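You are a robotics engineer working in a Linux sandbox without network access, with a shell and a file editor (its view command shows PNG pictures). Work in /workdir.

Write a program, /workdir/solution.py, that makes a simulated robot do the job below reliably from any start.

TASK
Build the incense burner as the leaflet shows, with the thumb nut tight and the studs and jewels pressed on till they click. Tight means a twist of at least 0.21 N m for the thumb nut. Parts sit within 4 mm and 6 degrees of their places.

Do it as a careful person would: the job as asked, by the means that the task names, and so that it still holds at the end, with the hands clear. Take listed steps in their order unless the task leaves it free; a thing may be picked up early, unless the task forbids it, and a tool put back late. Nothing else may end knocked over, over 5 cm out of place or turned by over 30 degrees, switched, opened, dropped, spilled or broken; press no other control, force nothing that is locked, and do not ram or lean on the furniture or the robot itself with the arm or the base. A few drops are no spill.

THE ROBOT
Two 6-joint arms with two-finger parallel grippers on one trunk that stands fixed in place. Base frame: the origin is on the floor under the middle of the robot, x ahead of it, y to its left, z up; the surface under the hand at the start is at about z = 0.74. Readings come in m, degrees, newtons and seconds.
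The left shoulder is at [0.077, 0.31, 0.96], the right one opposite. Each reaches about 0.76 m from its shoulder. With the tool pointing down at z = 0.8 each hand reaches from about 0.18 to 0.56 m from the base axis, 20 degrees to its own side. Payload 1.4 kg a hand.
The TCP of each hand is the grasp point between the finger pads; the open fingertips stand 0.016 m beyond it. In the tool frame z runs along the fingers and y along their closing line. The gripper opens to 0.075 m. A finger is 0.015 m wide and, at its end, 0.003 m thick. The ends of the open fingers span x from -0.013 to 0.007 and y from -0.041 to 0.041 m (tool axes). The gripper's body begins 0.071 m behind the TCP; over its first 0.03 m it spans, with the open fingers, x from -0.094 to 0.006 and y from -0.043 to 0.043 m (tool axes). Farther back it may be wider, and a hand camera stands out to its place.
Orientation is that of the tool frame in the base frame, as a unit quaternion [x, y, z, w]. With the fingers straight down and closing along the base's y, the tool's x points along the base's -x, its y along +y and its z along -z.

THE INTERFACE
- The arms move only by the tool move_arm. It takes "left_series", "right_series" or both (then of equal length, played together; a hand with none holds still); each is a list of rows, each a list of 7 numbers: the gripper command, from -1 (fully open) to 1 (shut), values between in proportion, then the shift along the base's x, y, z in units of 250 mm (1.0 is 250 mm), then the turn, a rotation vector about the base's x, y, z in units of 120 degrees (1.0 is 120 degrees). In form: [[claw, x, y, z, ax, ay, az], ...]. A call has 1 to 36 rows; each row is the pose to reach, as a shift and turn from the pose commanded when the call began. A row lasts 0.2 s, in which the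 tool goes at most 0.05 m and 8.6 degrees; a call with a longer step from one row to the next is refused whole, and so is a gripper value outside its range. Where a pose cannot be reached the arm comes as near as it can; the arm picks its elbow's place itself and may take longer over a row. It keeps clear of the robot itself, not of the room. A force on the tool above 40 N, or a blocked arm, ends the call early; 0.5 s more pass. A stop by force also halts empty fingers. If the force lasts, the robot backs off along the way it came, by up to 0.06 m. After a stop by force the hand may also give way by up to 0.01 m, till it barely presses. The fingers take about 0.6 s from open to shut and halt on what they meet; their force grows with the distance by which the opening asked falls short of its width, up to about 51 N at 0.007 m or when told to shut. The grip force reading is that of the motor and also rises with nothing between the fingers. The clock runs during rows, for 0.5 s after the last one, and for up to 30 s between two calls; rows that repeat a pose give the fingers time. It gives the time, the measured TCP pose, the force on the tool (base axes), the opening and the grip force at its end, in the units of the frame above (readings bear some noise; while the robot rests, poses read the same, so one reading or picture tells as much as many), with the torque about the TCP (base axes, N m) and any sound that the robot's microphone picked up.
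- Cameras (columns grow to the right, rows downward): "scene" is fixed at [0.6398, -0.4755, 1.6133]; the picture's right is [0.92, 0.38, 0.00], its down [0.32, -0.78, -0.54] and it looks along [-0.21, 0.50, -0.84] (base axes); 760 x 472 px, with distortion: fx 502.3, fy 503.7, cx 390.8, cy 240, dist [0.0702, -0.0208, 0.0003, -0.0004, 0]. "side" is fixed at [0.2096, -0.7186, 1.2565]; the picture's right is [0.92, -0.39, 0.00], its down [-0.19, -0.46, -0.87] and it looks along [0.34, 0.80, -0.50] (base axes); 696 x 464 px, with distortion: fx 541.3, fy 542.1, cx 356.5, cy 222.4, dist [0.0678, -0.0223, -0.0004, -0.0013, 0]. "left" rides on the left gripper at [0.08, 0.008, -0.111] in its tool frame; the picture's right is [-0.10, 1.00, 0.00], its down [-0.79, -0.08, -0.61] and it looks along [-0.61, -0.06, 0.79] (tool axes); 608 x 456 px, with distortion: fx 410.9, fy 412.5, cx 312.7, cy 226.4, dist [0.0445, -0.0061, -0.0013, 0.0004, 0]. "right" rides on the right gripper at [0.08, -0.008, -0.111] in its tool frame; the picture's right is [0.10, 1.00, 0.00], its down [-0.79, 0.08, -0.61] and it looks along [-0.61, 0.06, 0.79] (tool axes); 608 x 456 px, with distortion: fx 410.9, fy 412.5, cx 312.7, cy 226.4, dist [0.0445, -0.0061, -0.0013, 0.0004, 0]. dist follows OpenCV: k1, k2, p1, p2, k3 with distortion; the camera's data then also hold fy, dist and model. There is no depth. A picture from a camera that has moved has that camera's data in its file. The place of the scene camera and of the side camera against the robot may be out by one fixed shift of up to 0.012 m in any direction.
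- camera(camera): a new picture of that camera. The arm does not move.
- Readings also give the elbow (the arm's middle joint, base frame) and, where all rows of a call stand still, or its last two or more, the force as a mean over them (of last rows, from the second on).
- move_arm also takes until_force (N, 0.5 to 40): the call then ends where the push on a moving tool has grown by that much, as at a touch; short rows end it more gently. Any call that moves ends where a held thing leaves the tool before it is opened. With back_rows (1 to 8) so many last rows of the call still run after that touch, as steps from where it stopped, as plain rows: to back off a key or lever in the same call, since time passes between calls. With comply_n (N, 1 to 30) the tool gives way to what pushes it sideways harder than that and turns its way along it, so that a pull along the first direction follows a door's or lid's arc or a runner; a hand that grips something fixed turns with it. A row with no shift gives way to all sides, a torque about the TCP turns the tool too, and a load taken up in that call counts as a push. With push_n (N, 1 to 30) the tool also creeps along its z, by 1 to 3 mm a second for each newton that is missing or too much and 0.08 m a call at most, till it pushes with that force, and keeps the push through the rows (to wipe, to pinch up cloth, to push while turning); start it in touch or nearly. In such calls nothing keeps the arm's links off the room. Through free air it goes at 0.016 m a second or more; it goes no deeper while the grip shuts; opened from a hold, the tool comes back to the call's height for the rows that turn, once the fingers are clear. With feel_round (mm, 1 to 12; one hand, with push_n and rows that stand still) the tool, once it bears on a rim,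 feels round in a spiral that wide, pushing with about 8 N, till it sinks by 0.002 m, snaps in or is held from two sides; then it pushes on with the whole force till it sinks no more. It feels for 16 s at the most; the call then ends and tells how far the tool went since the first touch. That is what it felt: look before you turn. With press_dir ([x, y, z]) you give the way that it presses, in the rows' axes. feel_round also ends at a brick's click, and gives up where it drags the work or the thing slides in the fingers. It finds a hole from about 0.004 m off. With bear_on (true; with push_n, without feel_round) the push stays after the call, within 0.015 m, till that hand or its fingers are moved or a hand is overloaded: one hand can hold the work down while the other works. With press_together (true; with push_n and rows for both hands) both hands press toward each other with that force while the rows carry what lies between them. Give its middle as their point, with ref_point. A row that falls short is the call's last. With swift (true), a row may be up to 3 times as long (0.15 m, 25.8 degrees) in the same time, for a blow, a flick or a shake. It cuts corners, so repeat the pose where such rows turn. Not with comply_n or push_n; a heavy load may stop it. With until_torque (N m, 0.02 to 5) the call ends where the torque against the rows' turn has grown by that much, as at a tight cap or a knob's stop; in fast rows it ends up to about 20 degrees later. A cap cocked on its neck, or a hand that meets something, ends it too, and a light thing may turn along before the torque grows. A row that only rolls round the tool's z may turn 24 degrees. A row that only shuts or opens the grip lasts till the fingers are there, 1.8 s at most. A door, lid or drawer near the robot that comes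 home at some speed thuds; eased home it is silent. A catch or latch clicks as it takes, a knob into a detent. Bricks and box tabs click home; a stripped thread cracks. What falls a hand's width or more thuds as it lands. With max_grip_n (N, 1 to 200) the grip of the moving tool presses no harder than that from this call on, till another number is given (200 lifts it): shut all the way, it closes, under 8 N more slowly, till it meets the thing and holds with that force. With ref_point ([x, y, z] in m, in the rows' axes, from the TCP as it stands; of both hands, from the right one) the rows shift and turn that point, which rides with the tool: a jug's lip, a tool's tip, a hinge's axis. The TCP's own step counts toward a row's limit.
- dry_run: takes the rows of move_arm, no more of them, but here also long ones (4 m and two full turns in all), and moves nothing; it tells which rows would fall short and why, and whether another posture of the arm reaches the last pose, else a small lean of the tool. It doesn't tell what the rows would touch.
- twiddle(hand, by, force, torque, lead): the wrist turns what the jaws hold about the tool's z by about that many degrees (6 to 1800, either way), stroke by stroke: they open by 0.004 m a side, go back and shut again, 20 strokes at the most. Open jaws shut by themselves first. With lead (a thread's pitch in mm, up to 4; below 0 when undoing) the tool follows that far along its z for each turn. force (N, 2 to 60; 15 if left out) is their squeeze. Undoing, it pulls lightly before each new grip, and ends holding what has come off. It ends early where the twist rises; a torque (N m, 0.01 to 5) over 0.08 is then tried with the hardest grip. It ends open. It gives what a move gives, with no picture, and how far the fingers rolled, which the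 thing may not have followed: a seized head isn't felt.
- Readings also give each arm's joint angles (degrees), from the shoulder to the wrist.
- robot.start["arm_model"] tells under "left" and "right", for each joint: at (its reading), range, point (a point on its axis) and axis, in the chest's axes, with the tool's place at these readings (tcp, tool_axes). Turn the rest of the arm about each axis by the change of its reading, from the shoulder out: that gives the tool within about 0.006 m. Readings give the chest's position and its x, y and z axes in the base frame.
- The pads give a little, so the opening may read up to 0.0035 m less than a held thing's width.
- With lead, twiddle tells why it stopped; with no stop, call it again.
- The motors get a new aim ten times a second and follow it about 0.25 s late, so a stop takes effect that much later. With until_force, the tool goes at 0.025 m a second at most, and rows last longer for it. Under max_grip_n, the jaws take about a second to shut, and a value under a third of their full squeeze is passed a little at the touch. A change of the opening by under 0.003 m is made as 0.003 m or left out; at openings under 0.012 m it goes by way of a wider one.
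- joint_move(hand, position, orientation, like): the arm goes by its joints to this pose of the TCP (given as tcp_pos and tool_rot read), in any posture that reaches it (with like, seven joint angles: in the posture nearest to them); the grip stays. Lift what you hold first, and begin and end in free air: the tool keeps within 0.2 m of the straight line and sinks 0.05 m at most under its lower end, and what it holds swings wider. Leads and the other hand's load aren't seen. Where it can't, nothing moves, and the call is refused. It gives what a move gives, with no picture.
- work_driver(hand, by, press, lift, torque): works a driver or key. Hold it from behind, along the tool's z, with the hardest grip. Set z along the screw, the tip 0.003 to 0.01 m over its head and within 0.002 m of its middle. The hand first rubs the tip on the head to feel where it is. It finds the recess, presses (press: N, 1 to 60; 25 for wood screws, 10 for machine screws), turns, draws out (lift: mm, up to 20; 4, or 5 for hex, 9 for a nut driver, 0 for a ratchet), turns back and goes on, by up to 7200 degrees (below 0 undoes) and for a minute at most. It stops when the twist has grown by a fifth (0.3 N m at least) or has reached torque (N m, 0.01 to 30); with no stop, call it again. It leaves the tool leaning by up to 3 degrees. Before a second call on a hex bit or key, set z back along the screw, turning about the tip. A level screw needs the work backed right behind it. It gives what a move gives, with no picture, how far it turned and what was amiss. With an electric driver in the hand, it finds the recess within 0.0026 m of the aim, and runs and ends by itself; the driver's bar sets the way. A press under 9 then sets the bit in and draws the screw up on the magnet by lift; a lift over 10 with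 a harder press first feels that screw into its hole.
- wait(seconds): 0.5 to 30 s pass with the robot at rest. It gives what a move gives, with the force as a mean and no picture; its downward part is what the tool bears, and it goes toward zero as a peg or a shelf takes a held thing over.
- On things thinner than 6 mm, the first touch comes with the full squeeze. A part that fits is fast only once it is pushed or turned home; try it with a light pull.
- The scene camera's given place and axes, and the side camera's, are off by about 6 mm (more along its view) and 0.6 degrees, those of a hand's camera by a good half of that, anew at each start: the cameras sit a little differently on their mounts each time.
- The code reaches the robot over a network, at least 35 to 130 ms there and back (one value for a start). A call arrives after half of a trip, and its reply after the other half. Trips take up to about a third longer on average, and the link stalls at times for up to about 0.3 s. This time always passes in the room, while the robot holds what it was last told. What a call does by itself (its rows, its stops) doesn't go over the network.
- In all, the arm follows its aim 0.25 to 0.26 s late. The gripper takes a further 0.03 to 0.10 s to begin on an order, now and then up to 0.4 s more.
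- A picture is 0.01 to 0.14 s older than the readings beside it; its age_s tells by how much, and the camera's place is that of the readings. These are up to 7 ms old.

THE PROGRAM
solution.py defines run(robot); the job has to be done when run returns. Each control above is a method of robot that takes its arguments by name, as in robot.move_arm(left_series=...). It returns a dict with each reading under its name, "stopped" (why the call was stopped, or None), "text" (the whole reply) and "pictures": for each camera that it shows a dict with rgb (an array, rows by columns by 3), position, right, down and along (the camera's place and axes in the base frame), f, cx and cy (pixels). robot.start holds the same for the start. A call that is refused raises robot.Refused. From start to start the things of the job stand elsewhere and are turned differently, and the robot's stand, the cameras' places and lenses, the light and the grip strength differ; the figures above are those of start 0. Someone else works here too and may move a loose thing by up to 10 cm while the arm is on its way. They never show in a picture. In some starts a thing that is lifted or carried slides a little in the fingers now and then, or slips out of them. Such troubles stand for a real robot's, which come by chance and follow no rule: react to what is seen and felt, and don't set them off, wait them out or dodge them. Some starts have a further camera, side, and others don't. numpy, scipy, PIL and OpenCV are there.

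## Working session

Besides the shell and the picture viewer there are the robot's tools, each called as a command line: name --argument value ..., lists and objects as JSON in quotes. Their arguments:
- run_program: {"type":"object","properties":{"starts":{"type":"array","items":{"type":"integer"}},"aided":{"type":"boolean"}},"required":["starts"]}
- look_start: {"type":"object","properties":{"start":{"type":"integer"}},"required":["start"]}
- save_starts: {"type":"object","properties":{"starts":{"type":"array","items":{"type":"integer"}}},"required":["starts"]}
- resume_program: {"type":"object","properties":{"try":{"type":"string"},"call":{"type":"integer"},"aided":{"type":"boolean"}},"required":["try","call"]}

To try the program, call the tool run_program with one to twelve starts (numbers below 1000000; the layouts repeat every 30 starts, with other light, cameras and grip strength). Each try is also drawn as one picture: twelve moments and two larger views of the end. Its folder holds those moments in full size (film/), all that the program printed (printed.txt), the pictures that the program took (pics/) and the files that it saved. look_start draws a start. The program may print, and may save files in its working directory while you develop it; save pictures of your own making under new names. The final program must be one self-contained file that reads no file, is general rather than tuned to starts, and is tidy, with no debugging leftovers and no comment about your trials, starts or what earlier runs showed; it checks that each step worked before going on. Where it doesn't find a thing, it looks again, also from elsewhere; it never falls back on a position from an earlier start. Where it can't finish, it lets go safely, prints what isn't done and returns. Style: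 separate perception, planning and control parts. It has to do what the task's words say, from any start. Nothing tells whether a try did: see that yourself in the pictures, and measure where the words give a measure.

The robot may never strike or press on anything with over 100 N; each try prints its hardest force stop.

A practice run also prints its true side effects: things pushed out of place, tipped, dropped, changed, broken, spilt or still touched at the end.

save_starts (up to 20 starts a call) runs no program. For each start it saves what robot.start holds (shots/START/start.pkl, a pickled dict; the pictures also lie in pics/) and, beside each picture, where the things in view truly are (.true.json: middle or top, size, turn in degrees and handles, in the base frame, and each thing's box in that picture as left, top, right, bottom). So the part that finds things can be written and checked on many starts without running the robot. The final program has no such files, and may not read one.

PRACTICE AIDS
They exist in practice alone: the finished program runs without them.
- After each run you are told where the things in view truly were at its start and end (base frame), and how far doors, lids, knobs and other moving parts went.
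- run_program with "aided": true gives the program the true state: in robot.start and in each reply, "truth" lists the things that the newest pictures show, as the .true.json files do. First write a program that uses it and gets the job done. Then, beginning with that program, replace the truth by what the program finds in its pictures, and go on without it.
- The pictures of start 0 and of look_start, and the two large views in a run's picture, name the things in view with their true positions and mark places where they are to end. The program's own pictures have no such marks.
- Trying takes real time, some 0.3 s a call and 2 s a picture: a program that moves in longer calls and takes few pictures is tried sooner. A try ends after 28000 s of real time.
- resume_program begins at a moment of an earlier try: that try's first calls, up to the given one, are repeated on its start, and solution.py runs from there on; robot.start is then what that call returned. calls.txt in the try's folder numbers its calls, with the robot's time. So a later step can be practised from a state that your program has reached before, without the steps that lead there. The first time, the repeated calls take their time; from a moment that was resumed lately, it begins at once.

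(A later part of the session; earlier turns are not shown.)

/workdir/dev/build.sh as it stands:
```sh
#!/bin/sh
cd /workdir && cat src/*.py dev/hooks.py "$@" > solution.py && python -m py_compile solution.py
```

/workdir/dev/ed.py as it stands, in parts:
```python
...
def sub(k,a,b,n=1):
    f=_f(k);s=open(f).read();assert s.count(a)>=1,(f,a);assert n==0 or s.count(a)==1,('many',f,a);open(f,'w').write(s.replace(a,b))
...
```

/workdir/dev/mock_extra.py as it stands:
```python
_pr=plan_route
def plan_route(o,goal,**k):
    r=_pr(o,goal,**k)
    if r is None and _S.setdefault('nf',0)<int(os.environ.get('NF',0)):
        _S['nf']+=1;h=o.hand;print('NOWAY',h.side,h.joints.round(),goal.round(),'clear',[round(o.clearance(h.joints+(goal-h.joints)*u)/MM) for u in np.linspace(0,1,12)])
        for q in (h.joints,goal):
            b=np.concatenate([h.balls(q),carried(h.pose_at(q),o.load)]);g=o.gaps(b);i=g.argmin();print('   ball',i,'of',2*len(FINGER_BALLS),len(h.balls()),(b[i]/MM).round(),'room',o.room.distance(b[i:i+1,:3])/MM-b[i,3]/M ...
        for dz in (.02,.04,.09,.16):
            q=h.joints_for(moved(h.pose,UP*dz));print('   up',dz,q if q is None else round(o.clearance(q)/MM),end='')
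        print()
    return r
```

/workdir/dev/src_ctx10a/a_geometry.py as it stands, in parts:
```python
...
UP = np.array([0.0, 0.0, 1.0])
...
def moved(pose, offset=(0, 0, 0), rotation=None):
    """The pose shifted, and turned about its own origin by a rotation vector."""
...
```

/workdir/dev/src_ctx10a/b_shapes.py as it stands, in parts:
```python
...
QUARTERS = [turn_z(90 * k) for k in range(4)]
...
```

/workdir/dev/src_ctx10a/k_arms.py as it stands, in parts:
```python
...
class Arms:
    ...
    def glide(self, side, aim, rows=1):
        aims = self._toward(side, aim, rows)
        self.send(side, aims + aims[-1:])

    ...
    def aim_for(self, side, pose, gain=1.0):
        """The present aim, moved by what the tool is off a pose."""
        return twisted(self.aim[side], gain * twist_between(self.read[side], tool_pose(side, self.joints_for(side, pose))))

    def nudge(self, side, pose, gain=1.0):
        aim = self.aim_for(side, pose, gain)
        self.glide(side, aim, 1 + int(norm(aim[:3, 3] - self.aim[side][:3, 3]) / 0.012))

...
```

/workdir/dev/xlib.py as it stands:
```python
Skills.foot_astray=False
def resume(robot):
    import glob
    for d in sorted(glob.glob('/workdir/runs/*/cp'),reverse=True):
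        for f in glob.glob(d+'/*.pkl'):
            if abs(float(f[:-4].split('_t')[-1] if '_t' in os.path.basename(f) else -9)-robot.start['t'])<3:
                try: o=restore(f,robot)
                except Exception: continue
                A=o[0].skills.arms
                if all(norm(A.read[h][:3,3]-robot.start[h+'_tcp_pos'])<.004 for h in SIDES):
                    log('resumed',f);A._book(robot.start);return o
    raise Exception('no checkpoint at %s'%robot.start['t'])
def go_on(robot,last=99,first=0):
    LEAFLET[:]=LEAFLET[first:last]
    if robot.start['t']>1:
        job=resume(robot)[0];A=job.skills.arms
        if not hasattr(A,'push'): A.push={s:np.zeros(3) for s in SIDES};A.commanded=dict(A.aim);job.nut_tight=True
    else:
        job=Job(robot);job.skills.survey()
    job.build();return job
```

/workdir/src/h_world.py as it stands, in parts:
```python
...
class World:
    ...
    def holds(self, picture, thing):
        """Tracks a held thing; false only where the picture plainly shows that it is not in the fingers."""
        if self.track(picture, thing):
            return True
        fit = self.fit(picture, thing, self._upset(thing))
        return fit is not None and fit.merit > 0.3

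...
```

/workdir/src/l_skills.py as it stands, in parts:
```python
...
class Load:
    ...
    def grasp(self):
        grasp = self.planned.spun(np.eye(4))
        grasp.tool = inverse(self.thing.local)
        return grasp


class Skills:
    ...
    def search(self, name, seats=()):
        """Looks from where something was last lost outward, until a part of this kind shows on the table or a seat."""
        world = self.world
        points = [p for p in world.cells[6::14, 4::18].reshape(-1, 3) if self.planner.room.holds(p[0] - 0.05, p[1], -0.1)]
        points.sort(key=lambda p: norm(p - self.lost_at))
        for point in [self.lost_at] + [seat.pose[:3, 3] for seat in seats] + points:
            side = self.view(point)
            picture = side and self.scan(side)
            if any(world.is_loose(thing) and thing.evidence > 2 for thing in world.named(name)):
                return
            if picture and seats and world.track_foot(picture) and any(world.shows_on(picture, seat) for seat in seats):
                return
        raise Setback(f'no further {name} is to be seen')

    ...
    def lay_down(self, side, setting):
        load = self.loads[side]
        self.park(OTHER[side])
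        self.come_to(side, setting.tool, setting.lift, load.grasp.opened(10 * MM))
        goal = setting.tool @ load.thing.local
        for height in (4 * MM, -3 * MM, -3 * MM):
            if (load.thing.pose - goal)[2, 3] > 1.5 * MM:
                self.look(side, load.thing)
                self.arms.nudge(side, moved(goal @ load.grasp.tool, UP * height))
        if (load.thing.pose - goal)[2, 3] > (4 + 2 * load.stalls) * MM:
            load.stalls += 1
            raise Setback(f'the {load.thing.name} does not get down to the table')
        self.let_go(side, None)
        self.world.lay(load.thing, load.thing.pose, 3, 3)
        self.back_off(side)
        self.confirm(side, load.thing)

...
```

```bash
cd /workdir && cat src/h_world.py; cat dev/x7.py; cat dev/mock.py
```

```text
def behind_balls(eye, points, balls):
    """Which points are hidden from the eye by any of the balls."""
    sight, centres = points - eye, balls[:, :3] - eye
    length = np.linalg.norm(sight, axis=1, keepdims=True)
    along = (sight / length) @ centres.T
    return (((centres ** 2).sum(1) - along ** 2 < balls[:, 3] ** 2) & (along > 0) & (along < length)).any(1)


def sliding(shift_mm, turn_deg):
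    """Covariance of a thing that may slide and turn on a level support."""
    return np.diag(spread([shift_mm, shift_mm, 0], [0, 0, turn_deg]) ** 2)


class World:
    """The arms, the cameras, the things and the table, as far as the pictures have shown them."""

    CELL = 0.01
    MODEL_ERROR = np.diag(spread(0.25, 0.15) ** 2)
    SIZE_ERROR = 0.03
    JOINT_PLAY = np.diag(np.radians([0.05, 0.03, 0.03, 0.08, 0.15, 0.15]) ** 2)
    JOINT_DRIFT = np.eye(6) * math.radians(0.12) ** 2
    LEAST_MERIT = 0.45

    def __init__(self):
        self.belief = Belief()
        self.hands = {side: Hand(side) for side in SIDES}
        for hand in self.hands.values():
            self.belief.add(hand.parent, np.diag(spread([8, 8, 3.5], 0.6) ** 2))
            self.belief.add(hand, np.diag(np.radians([0.3, 0.5, 0.5, 2.9, 1.7, 2.5]) ** 2))
        self.cameras, self.candidates, self.things = {}, [], []
        self.foot, self.fallen, self.clicked = None, set(), set()
        axes = [np.arange(low, high, self.CELL) for low, high in WORK_AREA.T]
        self.cells = np.stack(np.meshgrid(*axes, [TABLE_Z], indexing='ij'), -1)[:, :, 0]
        self.seen_bare = np.zeros(self.cells.shape[:2], int)

    def read_arm(self, side, joints, gap):
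        hand = self.hands[side]
        travel = np.abs(joints - hand.joints).max()
        hand.gap = gap
        hand.read(joints)
        self.belief.loosen(hand, min(1.0, travel / 0.3) * self.JOINT_PLAY + min(1.0, travel / 40) * self.JOINT_DRIFT)
        self.belief.loosen(hand.parent, min(1.0, travel / 40) * np.diag(spread(0.6, 0) ** 2))

    def touched(self, side):
        """Allows for what a touch on the work does to the arm's joints, the foot and the square parts on it."""
        self.belief.loosen(self.hands[side], 6 * self.JOINT_PLAY + self.JOINT_DRIFT)
        for thing in self.landmarks():
            play = 0.7 if thing is self.foot else 0.08 if thing.parent is self.foot else 0.3
            self.belief.loosen(thing, sliding(play, 0.7))

    def hear(self, sound):
        """Books a click, or the pop with which it comes undone, for the stud or jewel that is nearest to a hand."""
        parts = [thing for thing in self.named('stud') + self.named('jewel')
                 if thing.parent is not None and (thing in self.clicked) == (sound == 'pop')]
        parts.sort(key=lambda thing: min(norm(thing.middle - hand.pose[:3, 3]) for hand in self.hands.values()))
        self.clicked ^= set(parts[:1])

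    def add_camera(self, picture, mount=None):
        if mount is None:
            frame, sigmas = Frame(None, picture.nominal), spread(8, 0.6)
        else:
            frame, sigmas = Frame(self.hands[picture.name], mount), spread(0.15, 0.03)
        self.cameras[picture.name] = self.belief.add(frame, np.diag(sigmas ** 2))

    def fixed_cameras(self):
        return sorted(set(self.cameras) - set(SIDES))

    def named(self, name):
        return [thing for thing in self.things if thing.name == name]

    def is_loose(self, thing):
        return thing.parent is None and thing is not self.foot

    def riders(self, frame):
        return [thing for thing in self.things if thing.rides_on(frame)]

    def landmarks(self):
        """The foot, and those parts on it that show how it stands."""
        return [thing for thing in self.riders(self.foot) if thing.shape.period]

    def missing(self):
        return [name for name, count in COUNTS.items() if len(self.named(name)) < count]

    def _other_arms(self, picture):
        return np.concatenate([hand.balls() for side, hand in self.hands.items() if side != picture.name])

    def _outline_source(self, picture, shape, others):
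        """A function from a pose in the camera's frame to those edges of the shape that are in sight."""
        camera, balls = self.cameras[picture.name].pose, self._other_arms(picture) + [0, 0, 0, 1.2 * MM]
        eye = camera[:3, 3]

        def outline_at(pose):
            model = shape.outline(inverse(pose)[:3, 3])
            points = apply(camera @ pose, model[0])
            seen = picture.shows(apply(pose, model[0])) & ~behind_balls(eye, points, balls)
            lifted = points + unit(eye - points) * 1.5 * MM
            for other in others:
                near = seen & behind_balls(eye, eye + 2 * (points - eye), np.append(other.middle, other.shape.size)[None])
                if near.any():
                    to_other = inverse(other.pose)
                    seen[near] = ~other.shape.hides(apply(to_other, eye), apply(to_other, lifted[near]))
            return [column[seen] for column in model]
        return outline_at

    def fit(self, picture, thing, slack=0.0):
        """Fits a thing's outline near its expected pose; `slack` is a covariance that widens the search."""
        self.belief.loosen(thing, slack)
        expected, covariance = self.belief.expect(thing, self.cameras[picture.name])
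        self.belief.loosen(thing, -slack)
        if picture.shows(apply(expected, thing.shape.cloud)).sum() < 4:
            return None
        others = [other for other in self.things if other is not thing]
        return fit_outline(picture, self._outline_source(picture, thing.shape, others), expected,
                           covariance + self.MODEL_ERROR)

    def accept(self, picture, thing, fit):
        """Takes a fit in. How large a held thing looks tells less about its distance than the grasp does."""
        doubt = np.append(fit.pose[:3, 3], np.zeros(3)) * self.SIZE_ERROR * isinstance(thing.parent, Hand)
        soften = np.linalg.inv(np.eye(6) + fit.information @ (self.MODEL_ERROR / 4 + np.outer(doubt, doubt)))
        pose = thing.shape.alike(fit.pose, inverse(self.cameras[picture.name].pose) @ thing.pose)
        self.belief.observe(thing, self.cameras[picture.name], pose, soften @ fit.information, soften @ fit.pull)

    def _upset(self, thing):
        """How a thing might have been displaced by chance: slid in the fingers, or pushed on its support."""
        if isinstance(thing.parent, Hand):
            slide = np.append(thing.parent.pose[2, :3] * [1, 0, 1] * max(2 * MM, thing.shape.size / 14), np.zeros(3))
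            return np.outer(slide, slide) + self.slack(thing, spread([1.8, 0.3, 1.8], [2, 8, 2]))
        return lying_spread(thing.shape, thing.pose, 5, 6) if thing.parent is None else None

    def track(self, picture, thing, least_count=0):
        """Updates a thing from a picture; tells whether enough of it was seen about where it should be."""
        fit, upset, slack = self.fit(picture, thing), self._upset(thing), 0.0
        merit = fit.merit if fit else 0.0
        if merit < 0.7 and upset is not None:
            wider = self.fit(picture, thing, upset)
            if wider and wider.merit > max(merit, self.LEAST_MERIT - 0.05) + 0.09 + 3 / wider.count:
                fit, merit, slack = wider, wider.merit, upset
        seen = merit > self.LEAST_MERIT and fit.count * (merit - self.LEAST_MERIT) > least_count
        if seen:
            self.belief.loosen(thing, slack)
            self.accept(picture, thing, fit)
        return seen

    def recognise(self, picture, thing):
        """Tracks a large, well-attested part; where the search is wide, a few edges could be any part's."""
        _, covariance = self.belief.expect(thing, self.cameras[picture.name])
        wide = np.trace(covariance[:3, :3]) > (12 * MM) ** 2
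        return thing.evidence > 5 and thing.shape.size > 0.03 and self.track(picture, thing, 18 * wide)

    def holds(self, picture, thing):
        """Tracks a held thing; false only where the picture plainly shows that it is not in the fingers."""
        if self.track(picture, thing):
            return True
        fit = self.fit(picture, thing, self._upset(thing))
        return fit is not None and fit.merit > 0.3

    def track_foot(self, picture):
        """From afar, a few edges that show past an arm are not trusted."""
        return any([self.track(picture, thing, 0 if picture.name in SIDES else 12) for thing in self.landmarks()])

    def rests_at(self, thing, base, plane):
        """Takes in that a thing's origin lies in the xy plane of a pose on another thing."""
        self.belief.observe(thing, base, plane, np.pad(np.outer(plane[:3, 2], plane[:3, 2]), (0, 3)) / (0.2 * MM) ** 2)

    def table_view(self, picture):
        camera = self.cameras[picture.name].pose
        blocked = np.zeros((picture.height, picture.width), np.uint8)
        for *centre, radius in carried(inverse(camera), self._other_arms(picture)):
            if centre[2] > 0.6 * norm(centre):
                pixel = picture.project(np.array(centre))
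                cv2.circle(blocked, (int(pixel[0]), int(pixel[1])), int(picture.focal[0] * radius / centre[2] + 3), 1, -1)
        return TableView(picture, camera, blocked > 0)

    def tilts(self, name):
        return USUAL_TILTS.get(name, (0,)) + (FALLEN_TILTS.get(name, ()) if name in self.fallen else ())

    def _examine(self, picture, view, shape, proposed, through):
        """Fits a proposal's outline, that of a tilted part in its likeliest lies; gives the score and the fit."""
        camera, best = self.cameras[picture.name], (0.0, None)
        lies = view.likely_lies(shape, self.tilts(shape.name), through) if is_tilted(proposed) else [(1, proposed, through)]
        for rating, rest, ray in lies:
            trial = Thing(shape, moved(rest, view.places(shape, rest, ray)))
            self.belief.add(trial, lying_spread(shape, rest, 100, 15 if shape.size < 0.02 else 7))
            pose, covariance = self.belief.expect(trial, camera)
            self.belief.remove(trial)
            information = np.linalg.inv(covariance + self.MODEL_ERROR)
            information[:3, :3] += (np.eye(3) - np.outer(ray, ray)) / (shape.radius / 9 + 1 * MM) ** 2
            others = [other for other in self.things if norm(other.middle - trial.middle) > 0.8 * other.shape.size + 0.01]
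            fit = fit_outline(picture, self._outline_source(picture, shape, others), pose, np.linalg.inv(information), 2)
            best = max(best, (view.score(shape, fit) * rating ** 2, fit), key=lambda entry: entry[0])
        return best

    def lies_otherwise(self, picture, thing):
        """Whether a near picture shows a part lying another way round than was thought; if so, that is booked."""
        shape, tilted = thing.shape, is_tilted(thing.pose)
        if not tilted and 180 not in self.tilts(thing.name):
            return False
        view = self.table_view(picture)
        ray = unit(apply(inverse(view.camera) @ thing.pose, shape.bulk.mean(0)))
        rival = thing.pose if tilted else resting(shape, 180 * (thing.pose[2, 2] > 0), heading(thing.pose[:3, 0]))
        (score, fit), present = self._examine(picture, view, shape, rival, ray), self.fit(picture, thing)
        if score < self.LEAST_MERIT or angle_between((view.camera @ fit.pose)[:3, 2], thing.pose[:3, 2]) < 20:
            return False
        if present and score < view.score(shape, present) * (1.25 if tilted else math.sqrt(present.count / fit.count)):
            return False
        self.lay(thing, view.camera @ fit.pose, 10, 20)
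        self.accept(picture, thing, fit)
        return True

    def _enter(self, picture, shape, score, fit):
        """Books a recognised part, as a known one if one lies there."""
        camera = self.cameras[picture.name]
        pose, look = camera.pose @ fit.pose, picture.focal[0] * shape.radius / norm(fit.pose[:3, 3])
        for thing in self.candidates:
            if thing.shape is shape and self.is_loose(thing):
                expected, covariance = self.belief.expect(thing, camera)
                away = twist_between(expected, shape.alike(fit.pose, expected))
                if norm(away[:3]) < 3 * math.sqrt(np.trace(covariance[:3, :3])) + shape.radius + 5 * MM:
                    break
        else:
            thing = self.belief.add(Thing(shape, pose), lying_spread(shape, pose, 50, 20))
            self.candidates.append(thing)
            away, covariance = np.zeros(6), 0
        agrees = away @ np.linalg.solve(covariance + np.diag(spread(1.5, 2) ** 2), away) < 25
        if not thing.evidence or (not agrees and look > 0.7 * thing.closest_look):
            self.lay(thing, pose, 50, 20)
            agrees = True
        if agrees:
            self.accept(picture, thing, fit)
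        thing.evidence += score ** 3 * min(look, 25)
        thing.closest_look = max(thing.closest_look, look)

    def lay(self, thing, pose, shift_mm, turn_deg):
        """Takes a thing to lie on the table, in the resting pose that is nearest to `pose`."""
        shape, tilt = thing.shape, angle_between(pose[:3, 2], UP)
        tilt = min(USUAL_TILTS.get(shape.name, (0,)) + FALLEN_TILTS.get(shape.name, ()), key=lambda t: abs(t - tilt))
        rest = resting(shape, tilt, heading(pose[:3, 0] if tilt in (0, 180) else pose[:3, 2]))
        rest = shape.alike(moved(rest, apply(pose, shape.centre) * [1, 1, 0]), pose)
        self.belief.reset(thing, None, rest, lying_spread(shape, rest, shift_mm, turn_deg))

    def seize(self, thing, hand, tool):
        """Takes a thing to be held: the pads centre it and square it up. `tool` is the grasp in its frame."""
        self.belief.attach(thing, hand)
        pad = shift(*PAD)
        squared = np.array([0, 1, 0, 1, 0, 1])
        error = twist_between(pad, thing.local @ tool @ pad) * squared
        pose = pad @ inverse(twisted(pad, error)) @ thing.local
        self.belief.loosen(thing, self.slack(thing, spread([0.4, 5, 0.4], [6, 1.2, 6])))
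        to_pad = lever(PAD - thing.local[:3, 3])
        self.belief.observe(thing, hand, pose, to_pad.T @ np.diag(squared / spread(0.2, 1) ** 2) @ to_pad)

    def doubt_hold(self, thing):
        """Allows for a held thing lying nearer to its hand's camera, or farther from it, than was thought."""
        sight = np.append(unit((thing.local - self.cameras[thing.parent.side].local)[:3, 3]), np.zeros(3))
        give = self.slack(thing, spread([0.6, 0.1, 0.6], [0.5, 1.5, 0.5]))
        self.belief.loosen(thing, np.outer(sight, sight) * (2 * MM) ** 2 + give)

    @staticmethod
    def slack(thing, sigmas):
        """Covariance of a held thing that may shift and turn about the pads."""
        from_pad = lever(thing.local[:3, 3] - PAD)
        return from_pad @ np.diag(sigmas ** 2) @ from_pad.T

    def _choose_things(self):
        """Keeps the best-attested candidates that neither overlap nor exceed the kit's counts."""
        self.things = []
        for thing in sorted(self.candidates, key=lambda t: (self.is_loose(t), -t.evidence)):
            overlaps = self.is_loose(thing) and any(
                other.parent is None and norm((other.middle - thing.middle)[:2])
                < 0.7 * (min(other.shape.high[:2]) + min(thing.shape.high[:2])) for other in self.things)
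            if not overlaps and len(self.named(thing.name)) < COUNTS[thing.name]:
                self.things.append(thing)

    def forget(self, thing):
        self.candidates.remove(thing)
        self.belief.remove(thing)
        self._choose_things()

    def drop_vanished(self, view):
        """Forgets loose things in whose place the picture shows bare table."""
        for thing in list(filter(self.is_loose, self.candidates)):
            _, covariance = self.belief.expect(thing, self.cameras[view.picture.name])
            certain = np.trace(covariance[:3, :3]) < (0.7 * thing.shape.radius) ** 2
            if certain and view.bare((apply(thing.pose, thing.shape.cloud) * 3 + thing.middle) / 4).mean() > 0.9:
                self.forget(thing)

    def detect(self, picture):
        """Finds the parts that lie on the table; a kind that has fallen may lie any way up."""
        known = [thing for thing in self.things if not self.is_loose(thing) or self.recognise(picture, thing)]
        view, camera = self.table_view(picture), self.cameras[picture.name]
        unexplained = view.open.copy()
        for thing in known:
            if apply(inverse(view.camera), thing.middle)[2] > thing.shape.size:
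                view.cover(thing.shape, thing.pose)
        proposals = [(shape, rest, ray) for name, shape in SHAPES.items() for tilt in self.tilts(name)
                     for rest, ray in view.proposals(shape, tilt, COUNTS[name] + 2)
                     if sum(not self.is_loose(t) for t in self.named(name)) < COUNTS[name]]
        while proposals:
            poses = [moved(rest, view.places(shape, rest, ray)) for shape, rest, ray in proposals]
            colours = np.array([view.colour_score(p[0], pose) for p, pose in zip(proposals, poses)])
            first = np.argmax((colours > 0.35) * (colours + 4 * np.array([p[0].radius for p in proposals])))
            if colours[first] <= 0.35:
                break
            shape, _, ray = proposals[first]
            cone = 0.7 * shape.radius / norm(poses[first][:3, 3] - view.camera[:3, 3])
            rivals = [i for i, p in enumerate(proposals) if norm(p[2] - ray) < cone and colours[i] > 0.72 * colours[first]]
            (score, fit), shape = max(((self._examine(picture, view, *proposals[i]), proposals[i][0]) for i in rivals),
                                      key=lambda entry: entry[0][0])
            proposals = [p for i, p in enumerate(proposals) if i not in rivals and colours[i] > 0.2]
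            if score > self.LEAST_MERIT:
                view.cover(shape, view.camera @ fit.pose)
                self._enter(picture, shape, score, fit)
                self._choose_things()
                view.camera = camera.pose
        view.open = unexplained
        self.drop_vanished(view)

    def shows_on(self, picture, seat):
        """Whether a picture shows a part on a seat that was thought empty; if so, that is booked."""
        thing = Thing(SHAPES[seat.name], seat.local)
        thing.parent = seat.base
        self.candidates.append(self.belief.add(thing, np.diag(spread(1, [0.5, 0.5, 2]) ** 2)))
        fit = self.fit(picture, thing)
        if fit and fit.count > 50 and fit.merit > 0.57:
            self.accept(picture, thing, fit)
            self._choose_things()
        else:
            self.forget(thing)
        return thing in self.things

    def find_foot(self, picture):
        """Looks round its last place for the foot, which may bear parts by now; tells whether it was found."""
        foot, view, last = self.foot, self.table_view(picture), self.foot.pose
        found = []
        for rest, ray in view.proposals(foot.shape, 0, 3):
            foot.local = foot.shape.alike(moved(rest, view.places(foot.shape, rest, ray)), last)
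            fit = self.fit(picture, foot, sliding(10, 7)) if norm((foot.pose - last)[:3, 3]) < 0.2 else None
            if fit and fit.merit > 0.55 and fit.count > 100 and view.colour_score(foot.shape, view.camera @ fit.pose) > 0.3:
                found.append((fit, foot.pose))
        foot.local = last
        if found:
            fit, pose = max(found, key=lambda entry: entry[0].merit)
            self.lay(foot, pose, 12, 7)
            self.accept(picture, foot, fit)
        return bool(found)

    def map_table(self, picture):
        self.seen_bare += self.table_view(picture).bare(self.cells)

    def table_top(self):
        """Which cells were seen bare or with a part on them."""
        top = self.seen_bare > 0
        for thing in self.things:
            top |= (np.linalg.norm(self.cells[..., :2] - thing.middle[:2], axis=-1) < thing.shape.radius) & (thing.evidence > 4)
        return top


Job.MOVES_PER_CHORE=20
def experiment(robot):
    if robot.start['t']>1: job=resume(robot)[0]
    else: job=Job(robot);job.skills.survey()
    while True:
        try: job.build();say('ALL DONE');break
        except Setback as e:
            if LEAFLET[0].name in('stud','jewel') and LEAFLET[0].name in str(e).split(':')[0]: say('SKIP');del LEAFLET[0]
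            else: say('GAVE UP');break
    job.withdraw();checkpoint((job,),'end')
# offline smoke test of planner + job logic: mock.py CHECKPOINT_GLOB [first]   (perfect motion, no perception)
import glob,sys,os
paths=sorted(glob.glob(os.path.abspath(sys.argv[1])))
os.makedirs('/tmp/mock/%d'%os.getpid(),exist_ok=True);os.chdir('/tmp/mock/%d'%os.getpid())
for f in sorted(glob.glob('/workdir/src/*.py'))+['/workdir/dev/hooks.py']: exec(compile(open(f).read(),f,'exec'))
checkpoint=lambda *a:None
class Mock:
    class Refused(Exception): pass
    def __init__(s): s.start={};s.stop={};s.twist=0
    def move_arm(s,**k):
        A=s.job.skills.arms;w=A.world;r=dict(stopped=None,text='',t=0)
        for side in SIDES:
            pose,gap=A.read[side],w.hands[side].gap
            if side+'_series' in k:
                rows=np.array(k[side+'_series']);d=np.diff(np.r_[np.zeros((1,6)),rows[:,1:]],axis=0)
                if np.linalg.norm(d[:,:3],axis=1).max()>.2 or np.linalg.norm(d[:,3:],axis=1).max()>8.9/120*1.25: raise s.Refused('step')
                for row in rows:
                    p=twisted(A.commanded[side],row[1:]*spread(250,120))
                    if solve_joints(side,p,-3) is None: r['text']='out of reach row 1: short by 0.01 m'
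                    else: pose=p
                gap=(1-rows[-1,0])/2*FULL_GAP
                if abs(rows[-1,0])==1 and side in s.stop: gap=s.stop[side]
                if 13<norm(A.push[side])<15 and len(rows)==7: r['text']+='\nheard: snap'
                if 'until_torque' in k: r['stopped']='torque'
            q=cv2.Rodrigues(pose[:3,:3])[0][:,0];a=norm(q)
            r.update({side+'_tcp_pos':pose[:3,3],side+'_tool_rot':np.r_[q/a*math.sin(a/2),math.cos(a/2)],side+'_finger_gap':gap,side+'_force':[0,0,0],side+'_grasp_force':0,side+'_wrist_torque':[0,0,.5]})
        return r
@_wrap(Arms,'_stages')
def _(old,s,side,aims,pushes): return [(c,a,pushes[-1]) for c,a,_ in old(s,side,aims,[0*p for p in pushes])]
Arms.picture=lambda s,*a:None
ScrewFitting.LEAST_DEPTH=.002;JewelFitting.LEAST_DEPTH=.0015
World.track=lambda s,*a,**k:True
Skills.lose=Skills.search=World.lies_otherwise=World.detect=World.map_table=World.rests_at=Fitting.bears_on_gate=lambda *a:None
@_wrap(Skills,'close_on')
def _(old,s,side,thing,grasp,*a): s.arms.robot._r.stop[side]=grasp.width;old(s,side,thing,grasp,*a)
@_wrap(Tightening,'grip')
def _(old,s): s.arms.robot._r.stop[s.side]=s.grasp.width;old(s)
if os.path.exists('/workdir/dev/mock_extra.py'): exec(open('/workdir/dev/mock_extra.py').read())
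for path in paths:
    name=path.split('/')[-3];_LOG=open('/tmp/mock/%s.txt'%name,'w',buffering=1);t0=time.process_time()
    m=Mock();job=m.job=restore(path,_Robot(m))[0];A=job.skills.arms
    A.free_lead={s:np.zeros(6) for s in SIDES};A.push={s:np.zeros(3) for s in SIDES};A.aim=dict(A.read);A.commanded=dict(A.aim)
    job.__dict__.setdefault('reworks',collections.Counter());job.__dict__.setdefault('hemmed_in',set());job.__dict__.setdefault('doubted',set());job.__dict__.setdefault('latest',None);job.world.__dict__.setdefault('clicked',set());job.__dict__.setdefault('nut_tight',False);job.skills.__dict__.setdefault('foot_astray',False)
    if 'prepare' in globals(): prepare(job)
    try: job.build();res='ok'
    except Setback as e: res='FAIL %s'%e
    except Exception: res=traceback.format_exc()[-600:]
    L=open('/tmp/mock/%s.txt'%name).read().split('\n')
    print(name,res,'calls',_S['call'],'cpu %.0f'%(time.process_time()-t0),'moves',sum('## move' in l for l in L),dict(collections.Counter(l.split('SETBACK')[1][:50] for l in L if 'SETBACK' in l and 'torque' not in l)),flush=True)
```

```bash
cd /workdir && grep -n "WORK_AREA" src/*.py | head; grep -n "def viewpoint" -A28 src/j_plans.py; grep -n "class Room" -A40 src/i_routes.py; ls runs | tail -15; ls runs/036_start211 | head; grep -c . runs/036_start211/log.txt; grep -n "search" runs/036_start211/log.txt | cut -c1-200 | head
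```

```text
src/f_detect.py:5:WORK_AREA = np.array([[0.14, -0.64], [0.84, 0.78]])
src/f_detect.py:64:        self.within = ((ground[..., :2] > WORK_AREA[0]) & (ground[..., :2] < WORK_AREA[1])).all(-1)
src/h_world.py:32:        axes = [np.arange(low, high, self.CELL) for low, high in WORK_AREA.T]
317:    def viewpoint(self, point, sides):
318-        """Where one of these hands has a near view of a point."""
319-        options = []
320-        for side, turn, tilt, distance in itertools.product(sides, (-50, -25, 0, 25, 50), (0, 15, 30, 45), (0.11, 0.18)):
321-            azimuth = heading(point - arm_base(side)) + turn
322-            tool = shift(*point) @ tool_attitude(azimuth, tilt) @ shift(0.46 * distance - 0.03, 0, -distance)
323-            cost = self.posture_cost(side, tool) + 10 * distance + (tilt / 40) ** 2 + self.unrest * self.random.random()
324-            options.append(Option(cost, side=side, tool=tool))
325-        return cheapest_after(options, lambda o: gap_cost(self.obstacles(o.side).clearance_at(o.tool) - 0.02))
326-
327-    def site(self, foot, hemmed_in):
328-        """Where the foot is handy for both arms, with the loose parts that lie in the way there."""
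329-        others = list(filter(self.world.is_loose, self.world.things))
330-        clouds = [apply(t.pose, t.shape.cloud) for t in others]
331-        half, nut = foot.shape.high[0], at_mm(0, 0, 180) @ GRASPS['nut'][0].tool
332-        options = []
333-        for x, y in self.world.cells[..., :2].reshape(-1, 2):
334-            reaches = {side: norm((arm_base(side) - [x, y, 0])[:2]) for side in SIDES}
335-            nearer = min(reaches, key=reaches.get)
336-            if reaches[nearer] < 0.44 and self.room.holds(x, y, half + 0.015):
337-                pose = shift(x, y, TABLE_Z)
338-                gaps = [np.abs(cloud[:, :2] - [x, y]).max(1).min() - half for cloud in clouds]
339-                in_the_way = [t for t, gap in zip(others, gaps) if gap < (0.02 if t.name in GRASPS else 0.012)]
340-                if all(t.name in GRASPS for t in in_the_way) and all(
341-                        gap > 0.06 for t, gap in zip(others, gaps) if t in hemmed_in):
342-                    cost = 0.6 * self.posture_cost(nearer, pose @ turn_z(heading(pose[:3, 3] - arm_base(nearer))) @ nut)
343-                    cost += (max(0.0, reaches[OTHER[nearer]] - 0.42) / 0.07) ** 2 + 0.5 * len(in_the_way)
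344-                    cost += sum(max(0.0, 0.04 - gap) for gap in gaps if gap > 0.02) / 0.08 + 2 * max(0.0, -y)
345-                    cost += (max(0.0, 0.385 - x) / 0.025) ** 2
8:class Room:
9-    """The table's edges, the walls beside it and the leaflet on it, from where bare table was seen."""
10-
11-    LEAFLET_WIDTH, LEAFLET_TOP, LEAFLET_LEAN = 0.40, 1.03, math.radians(28)
12-
13-    def __init__(self, world):
14-        bare = cv2.morphologyEx(world.table_top().astype(np.uint8), cv2.MORPH_OPEN, np.ones((3, 3), np.uint8))
15-        xs, ys = world.cells[:, 0, 0], world.cells[0, :, 1]
16-        self.near = xs[np.argmax(bare.sum(1) > 25)]
17-        columns = np.flatnonzero(bare.sum(0) > 6)
18-        self.right, self.left = (ys[columns[0]], ys[columns[-1]]) if len(columns) else (-0.35, 0.45)
19-        far = np.maximum((bare * xs[:, None]).max(0), 0.64)
20-        width = round(self.LEAFLET_WIDTH / world.CELL)
21-        starts = [i for i in range(len(ys) - width) if self.right <= ys[i] <= self.left - self.LEAFLET_WIDTH]
22-        fronts = np.array([np.percentile(far[i:i + width], 90) for i in starts] or [0.64])
23-        self.front = fronts.min()
24-        blocked = ys[starts][fronts < self.front + 0.015] if starts else np.array([-1.0, 1.0])
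25-        self.leaflet = blocked.min(), blocked.max() + self.LEAFLET_WIDTH
26-
27-    def holds(self, x, y, radius):
28-        """Whether something that wide has room on the table there."""
29-        return self.near + radius < x < self.front - radius and self.right + radius < y < self.left - radius
30-
31-    def distance(self, points):
32-        x, y, z = points.T
33-        sides = np.minimum(y - min(self.right - 0.05, -0.40), max(self.left + 0.02, 0.46) - y)
34-        leaflet = np.maximum.reduce([
35-            (self.front - x) * math.cos(self.LEAFLET_LEAN) + (z - TABLE_Z) * math.sin(self.LEAFLET_LEAN),
36-            self.leaflet[0] - y, y - self.leaflet[1], z - self.LEAFLET_TOP])
37-        return np.minimum.reduce([sides, leaflet, body_distance(points)])
38-
39-
40-def ball_gaps(balls, others):
41-    """For each ball, its distance to the nearest of the others."""
42-    a, b = balls[:, :3], others[:, :3]
43-    squares = (a * a).sum(1)[:, None] + (b * b).sum(1) - 2 * a @ b.T
44-    return (np.sqrt(np.maximum(squares, 0)) - others[:, 3]).min(1) - balls[:, 3]
45-
46-
47-def cloud_balls(shape, pose):
48-    return np.column_stack([apply(pose, shape.cloud), np.zeros(len(shape.cloud))])
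035_start198
035_start199
035_start200
036_start197
036_start201
036_start202
036_start203
036_start204
036_start205
036_start206
036_start207
036_start208
036_start209
036_start210
036_start211
calls.txt
cp
film
film.png
fits.pkl
log.txt
moves.pkl
ov
pics
printed.txt
1922
895:[594] ## search neck
1151:[662] ## search neck
1856:[1102] ## search lid
```

```bash
cd /workdir && grep '##' runs/036_start211/log.txt | awk -F'[][]' '$2>=575 && $2<=690' | cut -c1-170 | head -40; sed -n 890,905p runs/036_start211/log.txt | cut -c1-200; sed -n 1151,1175p runs/036_start211/log.txt | cut -c1-200; grep '##' runs/036_start211/log.txt | awk -F'[][]' '$2>=1090' | cut -c1-170 | head -20
```

```text
[591] ## DONE band [ 0.3 -0.6  0.3  0.  -0.  -0. ]  cpu 87
[591] ## move neck left cost 0.2 tilt 5 [366. 165. 752.] to [372.  21. 836.]
[594] ## SETBACK the neck is not where it was
[594] ## search neck
[662] ## SETBACK no further neck is to be seen
[662] ## search neck
[671] ## move neck left cost 0.8 tilt 5 [296. 205. 752.] to [372.  20. 836.]
[680] ## fit neck left cost 0.7 tilt 5 [-40.  36.  83.  55.   0. -39.]
[594]     fit left lid None
[594]     fit left lid None
[594]     fit left body None
[594]     fit left body None
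[594] ## SETBACK the neck is not where it was
[594] ## search neck
[596]     fit left strip n33 sup 0.87 surprise 1.3 [ 2.6  0.8  0.  -0.  -0.1  0.3]
[596]     fit left liner None
[596]     fit left liner None
[596]     fit left capital n232 sup 0.84 surprise 1.5 [-0.9  1.  -1.  -0.1  0.2  0.1]
[596]     fit left lid n30 sup 0.69 surprise 2.1 [-0.6  0.  -0.4  0.1 -0.1 -0.1]
[596]     fit left lid n28 sup 0.71 surprise 0.4 [-1.7  1.1 -0.   0.  -0.  -0.2]
[596]     fit left body None
[596]     fit left body None
[598]     fit left strip None
[598]     fit left strip None
[662] ## search neck
[665]     fit left strip n25 sup 0.96 surprise 0.2 [ 0.3  0.4  0.  -0.1  0.   0.1]
[665]     fit left liner None
[665]     fit left liner None
[665]     fit left capital n245 sup 0.83 surprise 0.4 [ 0.6 -0.9 -0.   0.  -0.1 -0.1]
[665]     fit left lid n62 sup 0.58 surprise 1.1 [-0.5  0.   0.3 -0.   0.  -0.2]
[665]     fit left lid n59 sup 0.68 surprise 0.8 [-0.5 -1.7  0.  -0.   0.  -4.1]
[665]     fit left body None
[665]     fit left body None
[667]     fit left strip None
[667]     fit left strip None
[667]     fit left liner None
[667]     fit left liner None
[667]     fit left capital n45 sup 0.87 surprise 0.7 [ 0.3 -0.   0.1  0.1 -0.2 -0.1]
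[667]     fit left lid None
[667]     fit left lid None
[667]     fit left body None
[667]     fit left body None
[669]     fit left strip None
[669]     fit left strip None
[669]     fit left liner None
[669]     fit left liner None
[669]     fit left capital n238 sup 0.81 surprise 0.5 [-0.5  0.5 -0.3 -0.   0.1  0. ]
[669]     fit left lid None
[669]     fit left lid None
[1100] ## SETBACK the right arm was stopped (stopped in row 5 (right hand): the held thing left the tool; the commanded pose is now the measured one)
[1102] ## search lid
[1104] ## move lid right cost 0.8 tilt 30 [ 470. -182.  766.] to [371.  23. 954.]
[1116] ## fit lid right cost 0.4 tilt 30 [46. 22. 76. 57. -3.  5.]
[1129] ## DONE lid [-0.4 -1.   1.  -0.6  0.1  0.5]  cpu 146
[1129] ## ALL DONE
```

```bash
cd /workdir && cat src/k_arms.py; grep -n "stopped" runs/036_start204/log.txt | cut -c1-260 | head
```

```text
# =============================================================================
# Control: the arms
# =============================================================================


class Setback(Exception):
    """Something did not go as planned; the step can be tried again."""


def eased(count):
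    u = np.arange(1, count + 1) / count
    return 0.3 * u + 0.7 * u * u * (3 - 2 * u)


class Arms:
    """Turns true poses into rows for the robot, and books its readings and pictures in the world."""

    ROW_SHIFT, ROW_TURN, ROWS = 0.045, math.radians(8), 18

    def __init__(self, robot, world):
        self.robot, self.world = robot, world
        self.read = {}
        self._book(robot.start)
        self.aim, self.commanded = dict(self.read), dict(self.read)
        self.push = {side: np.zeros(3) for side in SIDES}
        self.gap_asked = {side: hand.gap for side, hand in world.hands.items()}

    def _listen(self, reply):
        for line in re.findall(r'heard.*', reply.get('text', '')):
            for sound in re.findall(r'snap|click|pop', line):
                self.world.hear(sound)
        return reply

    def _book(self, reply):
        self.reply = self._listen(reply)
        for side in SIDES:
            self.read[side] = pose_from_reading(reply[f'{side}_tcp_pos'], reply[f'{side}_tool_rot'])
            joints = solve_joints(side, self.read[side], -20)
            if joints is None:
                joints = joints_from_reading(side, reply[f'{side}_joint angles'])
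            self.world.read_arm(side, joints, reply[f'{side}_finger_gap'])

    def _row_share(self, a, b):
        step = twist_between(a, b)
        return max(norm(step[:3]) / self.ROW_SHIFT, norm(step[3:]) / self.ROW_TURN)

    def _spaced(self, pose_at, least=1):
        """Poses along a path given over 0..1, near enough to each other for rows."""
        count = least
        while True:
            poses = [pose_at(u) for u in eased(count)]
            share = max(map(self._row_share, [pose_at(0.0)] + poses, poses))
            if share <= 1:
                return poses
            count = math.ceil(count * share)

    def _toward(self, side, aim, least=1):
        start = self.aim[side]
        twist = twist_between(start, aim)
        return self._spaced(lambda u: twisted(start, u * twist), least)

    def _stages(self, side, aims, pushes):
        """Yields a command for each row, with the aim and the push that it serves."""
        last = self.commanded[side]
        for aim, push in zip(aims, pushes):
            joints = solve_joints(side, aim, -20) if push.any() else None
            command = aim if joints is None else tool_pose(side, leaning(side, joints, push))
            for share in np.linspace(0, 1, 2 + int(self._row_share(last, command) - 0.01))[1:]:
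                yield twisted(last, share * twist_between(last, command)), aim, push
            last = command

    def send(self, side, aims, pushes=None, **options):
        claw = float(np.clip(1 - 2 * self.gap_asked[side] / FULL_GAP, -1, 1))
        stages = list(self._stages(side, aims, pushes or [self.push[side]] * len(aims)))
        for first in range(0, len(stages), self.ROWS):
            chunk = stages[first:first + self.ROWS]
            commands = [self.commanded[side]] + [stage[0] for stage in chunk]
            rows = [[claw] + (twist_between(commands[0], pose) / spread(250, 120)).tolist() for pose in commands[1:]]
            try:
                self._book(self.robot.move_arm(**{f'{side}_series': rows}, **options))
            except self.robot.Refused as refusal:
                raise Setback(f'a move was refused ({refusal})') from refusal
            self.commanded[side], self.aim[side], self.push[side] = chunk[-1]
            if self.reply['stopped']:
                self._start_afresh(side)
                raise Setback(f'the {side} arm was stopped ({self.reply["stopped"]})')
            for row, short in re.findall(r'row (\d+):.*?short by ([\d.]+) m', self.reply['text'])[-1:]:
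                before, missed = commands[int(row) - 1:int(row) + 1]
                back = twist_between(missed, before)
                self.commanded[side] = twisted(missed, back * min(1.0, float(short) / (norm(back[:3]) + 1e-6)))
                _, self.aim[side], self.push[side] = chunk[int(row) - 1]
                raise Setback(f'the {side} arm falls short of its aim')

    def _start_afresh(self, side):
        self.aim[side] = self.commanded[side] = self.read[side]
        self.push[side] = np.zeros(3)

    def glide(self, side, aim, rows=1):
        aims = self._toward(side, aim, rows)
        self.send(side, aims + aims[-1:])

    def bear(self, side, force, aim=None):
        """Eases the push of the pads on what they touch up or down to a force."""
        twist = twist_between(self.aim[side], self.aim[side] if aim is None else aim)
        shares = (0.2, 0.4, 0.6, 0.8, 1, 1, 1)
        self.send(side, [twisted(self.aim[side], u * twist) for u in shares],
                  [self.push[side] * (1 - u) + force * u for u in shares])

    def follow(self, side, route):
        """Goes through free air, by way of the postures of a route."""
        if self._row_share(self.commanded[side], self.read[side]) > 0.25:
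            self._start_afresh(side)
        start, aims = self.world.hands[side].joints, []
        for a, b in zip([start] + route, route):
            aims += self._spaced(lambda u: tool_pose(side, a + (b - a) * u), 2)
        self.send(side, aims + aims[-1:])
        if self._row_share(self.commanded[side], self.read[side]) > 1.2:
            self._start_afresh(side)
            raise Setback(f'the {side} arm has not arrived')

    def relax(self, side):
        """Takes the strain off whatever the hand touches."""
        self.glide(side, self.read[side], 2)

    def joints_for(self, side, pose):
        joints = self.world.hands[side].joints_for(pose, -2)
        if joints is None:
            raise Setback(f'a pose is out of the {side} arm\'s reach')
        return joints

    def aim_for(self, side, pose, gain=1.0):
        """The present aim, moved by what the tool is off a pose."""
        return twisted(self.aim[side], gain * twist_between(self.read[side], tool_pose(side, self.joints_for(side, pose))))

    def nudge(self, side, pose, gain=1.0):
        aim = self.aim_for(side, pose, gain)
        self.glide(side, aim, 1 + int(norm(aim[:3, 3] - self.aim[side][:3, 3]) / 0.012))

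    def settle(self, side, pose, axis, sideways, lengthways, tries=8):
        """Nudges until the tool rests near enough to a pose, across and along an axis, or is blocked."""
        needed = self.aim_for(side, pose)
        for attempt in range(tries):
            error = twist_between(self.world.hands[side].pose, pose)
            along = error[:3] @ axis
            if abs(along) < lengthways and norm(error[:3] - along * axis) < sideways and norm(error[3:]) < 0.02:
                break
            if attempt and norm(self.aim[side][:3, 3] - needed[:3, 3]) > 12 * MM:
                break
            self.nudge(side, pose, 0.75 if attempt else 1.0)

    def turn(self, side, axis, angle, **options):
        """Turns the tool about the z axis of a pose, as far as the arm allows, with the push that it has."""
        hand, postures = self.world.hands[side], []
        for each in np.linspace(0, angle, 2 + int(abs(angle) / 7)):
            joints = hand.joints_for(axis @ turn_z(each) @ inverse(axis) @ hand.pose, 3)
            if joints is None and postures:
                break
            postures.append(hand.joints if joints is None else joints)
        lead = twist_between(tool_pose(side, postures[0]), self.aim[side])
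        self.send(side, [twisted(tool_pose(side, joints), lead) for joints in postures[1:] + postures[-1:]], **options)

    def set_gap(self, side, gap, **options):
        self.gap_asked[side] = gap
        self.send(side, [self.aim[side]] * 2, **options)

    def picture(self, name, data=None):
        picture = Picture(name, data or self._listen(self.robot.camera(camera=name))['pictures'][name])
        if name in SIDES:
            known = self.world.cameras.get(name)
            mount = known.local if known else inverse(self.read[name]) @ picture.nominal
            picture.mask_fingers(mount, self.world.hands[name].gap)
        return picture


962:[631]    TEXT move_arm stopped in row 2 (left hand): the force on the tool passed its limit at 40 N (the readings are from after the stop); the commanded pose is now the measured one ['stopped in row 2 (left hand): the force on the tool passed its limit at
963:[631] ## SETBACK the left arm was stopped (stopped in row 2 (left hand): the force on the tool passed its limit at 40 N (the readings are from after the stop); the commanded pose is now the measured one)
1176:[801]    TEXT move_arm stopped in row 3 (left hand): the torque grew by the amount asked; the commanded pose is now the measured one ['stopped in row 3 (left hand): the torque grew by the amount asked; the commanded pose is now the measured one']
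1177:[801] ## SETBACK the left arm was stopped (stopped in row 3 (left hand): the torque grew by the amount asked; the commanded pose is now the measured one)
```

```bash
cd /workdir && awk -F'[][]' '$2>=618 && $2<=636' runs/036_start204/log.txt | cut -c1-220 | head -50
```

```text
[619]     fit left foot None
[619]     fit left foot None
[619]     fit left nut n181 sup 0.65 surprise 1.7 [-1.7 -0.   1.1 -0.1 -0.2 -0. ]
[619]     fit left nut n181 sup 0.66 surprise 1.4 [-2.9  0.4  1.9 -0.2 -0.4 -0. ]
[620]       nudge l [ 1.9  0.9 26.8] -> [ 1.6 -0.   3.5 -0.1 -0.4  0.1] F [-0.4, -0.4, 1.2]
[621]     fit left foot None
[621]     fit left foot None
[621]     fit left nut n181 sup 0.62 surprise 1.5 [-0.7 -0.6  0.  -0.2 -0.2 -0. ]
[621]     fit left nut n181 sup 0.63 surprise 1.2 [-1.8 -0.3  0.5 -0.2 -0.3 -0. ]
[622]       nudge l [ 2.4  0.5 13.5] -> [-0.1 -0.2 -0.9  0.   0.1  0.1] F [0.1, 0.0, 0.7]
[623]      gap l 0.0 -> 27.9 53.5
[624]     fit left nut n163 sup 0.59 surprise 3.9 [ 1.2  0.6  0.9  2.9 -2.5  0. ]
[624]     fit left nut n160 sup 0.62 surprise 2.2 [ 1.   1.   1.   3.7 -3.   0. ]
[626]     fit left nut n165 sup 0.59 surprise 0.6 [-0.  -0.  -0.1  0.2  0.1  0. ]
[626]     fit left nut n157 sup 0.63 surprise 1.9 [-0.2 -0.3 -0.1 -2.5  4.   0.2]
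[626] ## lay nut left [413. 222. 759.] lie 0
[628]     fit left nut n165 sup 0.54 surprise 0.7 [-0.1 -0.  -0.1  0.2  0.1 -0. ]
[628]     fit left nut n157 sup 0.61 surprise 1.9 [ 0.3 -0.6 -0.2 -2.5  3.9  0. ]
[629]       nudge l [ 0.9  1.2 29.5] -> [-1.6  1.4  1.8 -0.2 -0.  -0.1] F [0.0, -0.4, 0.2]
[630]     fit left nut n165 sup 0.53 surprise 0.7 [ 0.  -0.2 -0.   0.1  0.1 -0. ]
[630]     fit left nut n157 sup 0.62 surprise 2.1 [ 0.7 -0.7 -0.3 -2.5  3.8 -0. ]
[631]    TEXT move_arm stopped in row 2 (left hand): the force on the tool passed its limit at 40 N (the readings are from after the stop); the commanded pose is now the measured one ['stopped in row 2 (left hand): the f
[631] ## SETBACK the left arm was stopped (stopped in row 2 (left hand): the force on the tool passed its limit at 40 N (the readings are from after the stop); the commanded pose is now the measured one)
[632] ## lay nut left [393. 397. 759.] lie 0
[634]     fit left nut n163 sup 0.48 surprise 0.4 [-0.  -0.  -0.   0.   0.1 -0. ]
[634]     fit left nut n157 sup 0.59 surprise 2.0 [ 0.8 -0.1 -0.2 -4.6  1.1  0. ]
[635]       nudge l [-4.  -2.2 29.3] -> [ 0.5  0.5  1.1 -0.   0.2  0. ] F [-0.7, -0.2, 0.4]
[636]     fit left nut n163 sup 0.49 surprise 0.5 [ 0.   0.   0.  -0.   0.1  0. ]
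[636]     fit left nut n157 sup 0.57 surprise 2.0 [ 0.9 -0.1 -0.2 -4.4  1.1  0. ]
```

```bash
cd /workdir && cat dev/ed.py && PYTHONPATH=dev python - <<'E'
from ed import *
sub('l','''        points = [p for p in world.cells[6::14, 4::18].reshape(-1, 3) if self.planner.room.holds(p[0] - 0.05, p[1], -0.1)]
''','''        points = [self.lost_at + 0.08 * quarter[:3, 0] for quarter in QUARTERS] + list(world.cells[6::14, 4::18].reshape(-1, 3))
        points = [p for p in points if self.planner.room.holds(p[0] - 0.05, p[1], -0.1)]
''')
sub('l','''                self.arms.nudge(side, moved(goal @ load.grasp.tool, UP * height))
''','''                self.arms.glide(side, self.arms.aim_for(side, moved(goal @ load.grasp.tool, UP * height)), 4)
''')
E
dev/build.sh dev/xlib.py dev/x7.py && ls runs/036_start197/cp | head -40 && time python dev/mock.py 'runs/036_start20[1-4]/cp/*survey*' 
```

```text
import glob
def _f(k): return glob.glob(f'/workdir/src/{k}*')[0] if len(k)<3 else '/workdir/'+k
def sub(k,a,b,n=1):
    f=_f(k);s=open(f).read();assert s.count(a)>=1,(f,a);assert n==0 or s.count(a)==1,('many',f,a);open(f,'w').write(s.replace(a,b))
def span(k,a,b,new):
    f=_f(k);s=open(f).read();i=s.index(a);j=s.index(b,i+1) if b else len(s);open(f,'w').write(s[:i]+new+s[j:])
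0037_stud_t76.5.pkl
0132_stud_t204.6.pkl
0183_stud_t279.2.pkl
0241_stud_t365.1.pkl
0308_jewel_t461.4.pkl
0385_jewel_t569.9.pkl
0411_jewel_t603.1.pkl
0440_jewel_t646.5.pkl
0460_jewel_t672.5.pkl
0512_jewel_t750.6.pkl
0530_jewel_t771.4.pkl
0551_jewel_t799.6.pkl
0584_band_t843.9.pkl
0617_bead_t888.8.pkl
0658_band_t948.8.pkl
0701_neck_t1004.1.pkl
0739_capital_t1052.0.pkl
0783_washer_t1098.2.pkl
0822_nut_t1149.9.pkl
0842_nut_t1175.8.pkl
0879_screw_t1228.4.pkl
1063_rework_t1551.7.pkl
1085_body_t1574.9.pkl
1105_body_t1597.5.pkl
1136_liner_t1633.1.pkl
1157_grate_t1662.6.pkl
1183_rework_t1692.2.pkl
1190_grate_t1699.6.pkl
1201_lid_t1709.2.pkl
1221_end_t1733.7.pkl
real	0m0.257s
user	0m0.239s
sys	0m0.012s
```

```bash
cd /workdir && time python dev/mock.py 'runs/036_start20[1-4]/cp/003*'; ls runs/036_start201/cp | tail -8; ls runs/036_start202/cp | tail -8
```

```text
036_start201 FAIL could not fit 4 more stud: 'NoneType' object has no attribute 'name' calls 114 cpu 18 moves 33 {" could not fit 4 more stud: 'NoneType' object has ": 1}
036_start202 FAIL could not fit 4 more stud: 'NoneType' object has no attribute 'name' calls 120 cpu 13 moves 33 {" could not fit 4 more stud: 'NoneType' object has ": 1}
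036_start203 FAIL could not fit 4 more stud: 'NoneType' object has no attribute 'name' calls 87 cpu 11 moves 31 {" could not fit 4 more stud: 'NoneType' object has ": 1}
036_start204 FAIL could not fit 4 more stud: 'NoneType' object has no attribute 'name' calls 98 cpu 12 moves 32 {" could not fit 4 more stud: 'NoneType' object has ": 1}
0672_capital_t948.9.pkl
0703_washer_t983.3.pkl
0727_nut_t1009.1.pkl
0767_nut_t1068.4.pkl
0770_nut_t1076.2.pkl
0775_nut_t1086.1.pkl
0781_nut_t1100.2.pkl
0795_end_t1121.5.pkl
1371_lid_t1899.9.pkl
1409_lid_t1942.5.pkl
1431_lid_t1969.8.pkl
1433_lid_t1972.8.pkl
1464_lid_t2004.6.pkl
1501_rework_t2043.3.pkl
1509_lid_t2053.2.pkl
1524_end_t2068.5.pkl
real	0m53.421s
user	0m53.164s
sys	0m0.188s
```

```bash
cd /workdir && sed -i 's/^Arms.picture=lambda s,\*a:None/import types;Arms.picture=lambda s,name,*a:types.SimpleNamespace(name=name)/' dev/mock.py && time python dev/mock.py 'runs/036_start20[1-4]/cp/003*'
```

```text
036_start201 ok calls 552 cpu 50 moves 27 {}
036_start202 ok calls 556 cpu 32 moves 28 {}
036_start203 ok calls 539 cpu 37 moves 26 {}
036_start204 ok calls 516 cpu 24 moves 25 {}
real	2m22.470s
user	2m21.844s
sys	0m0.443s
```

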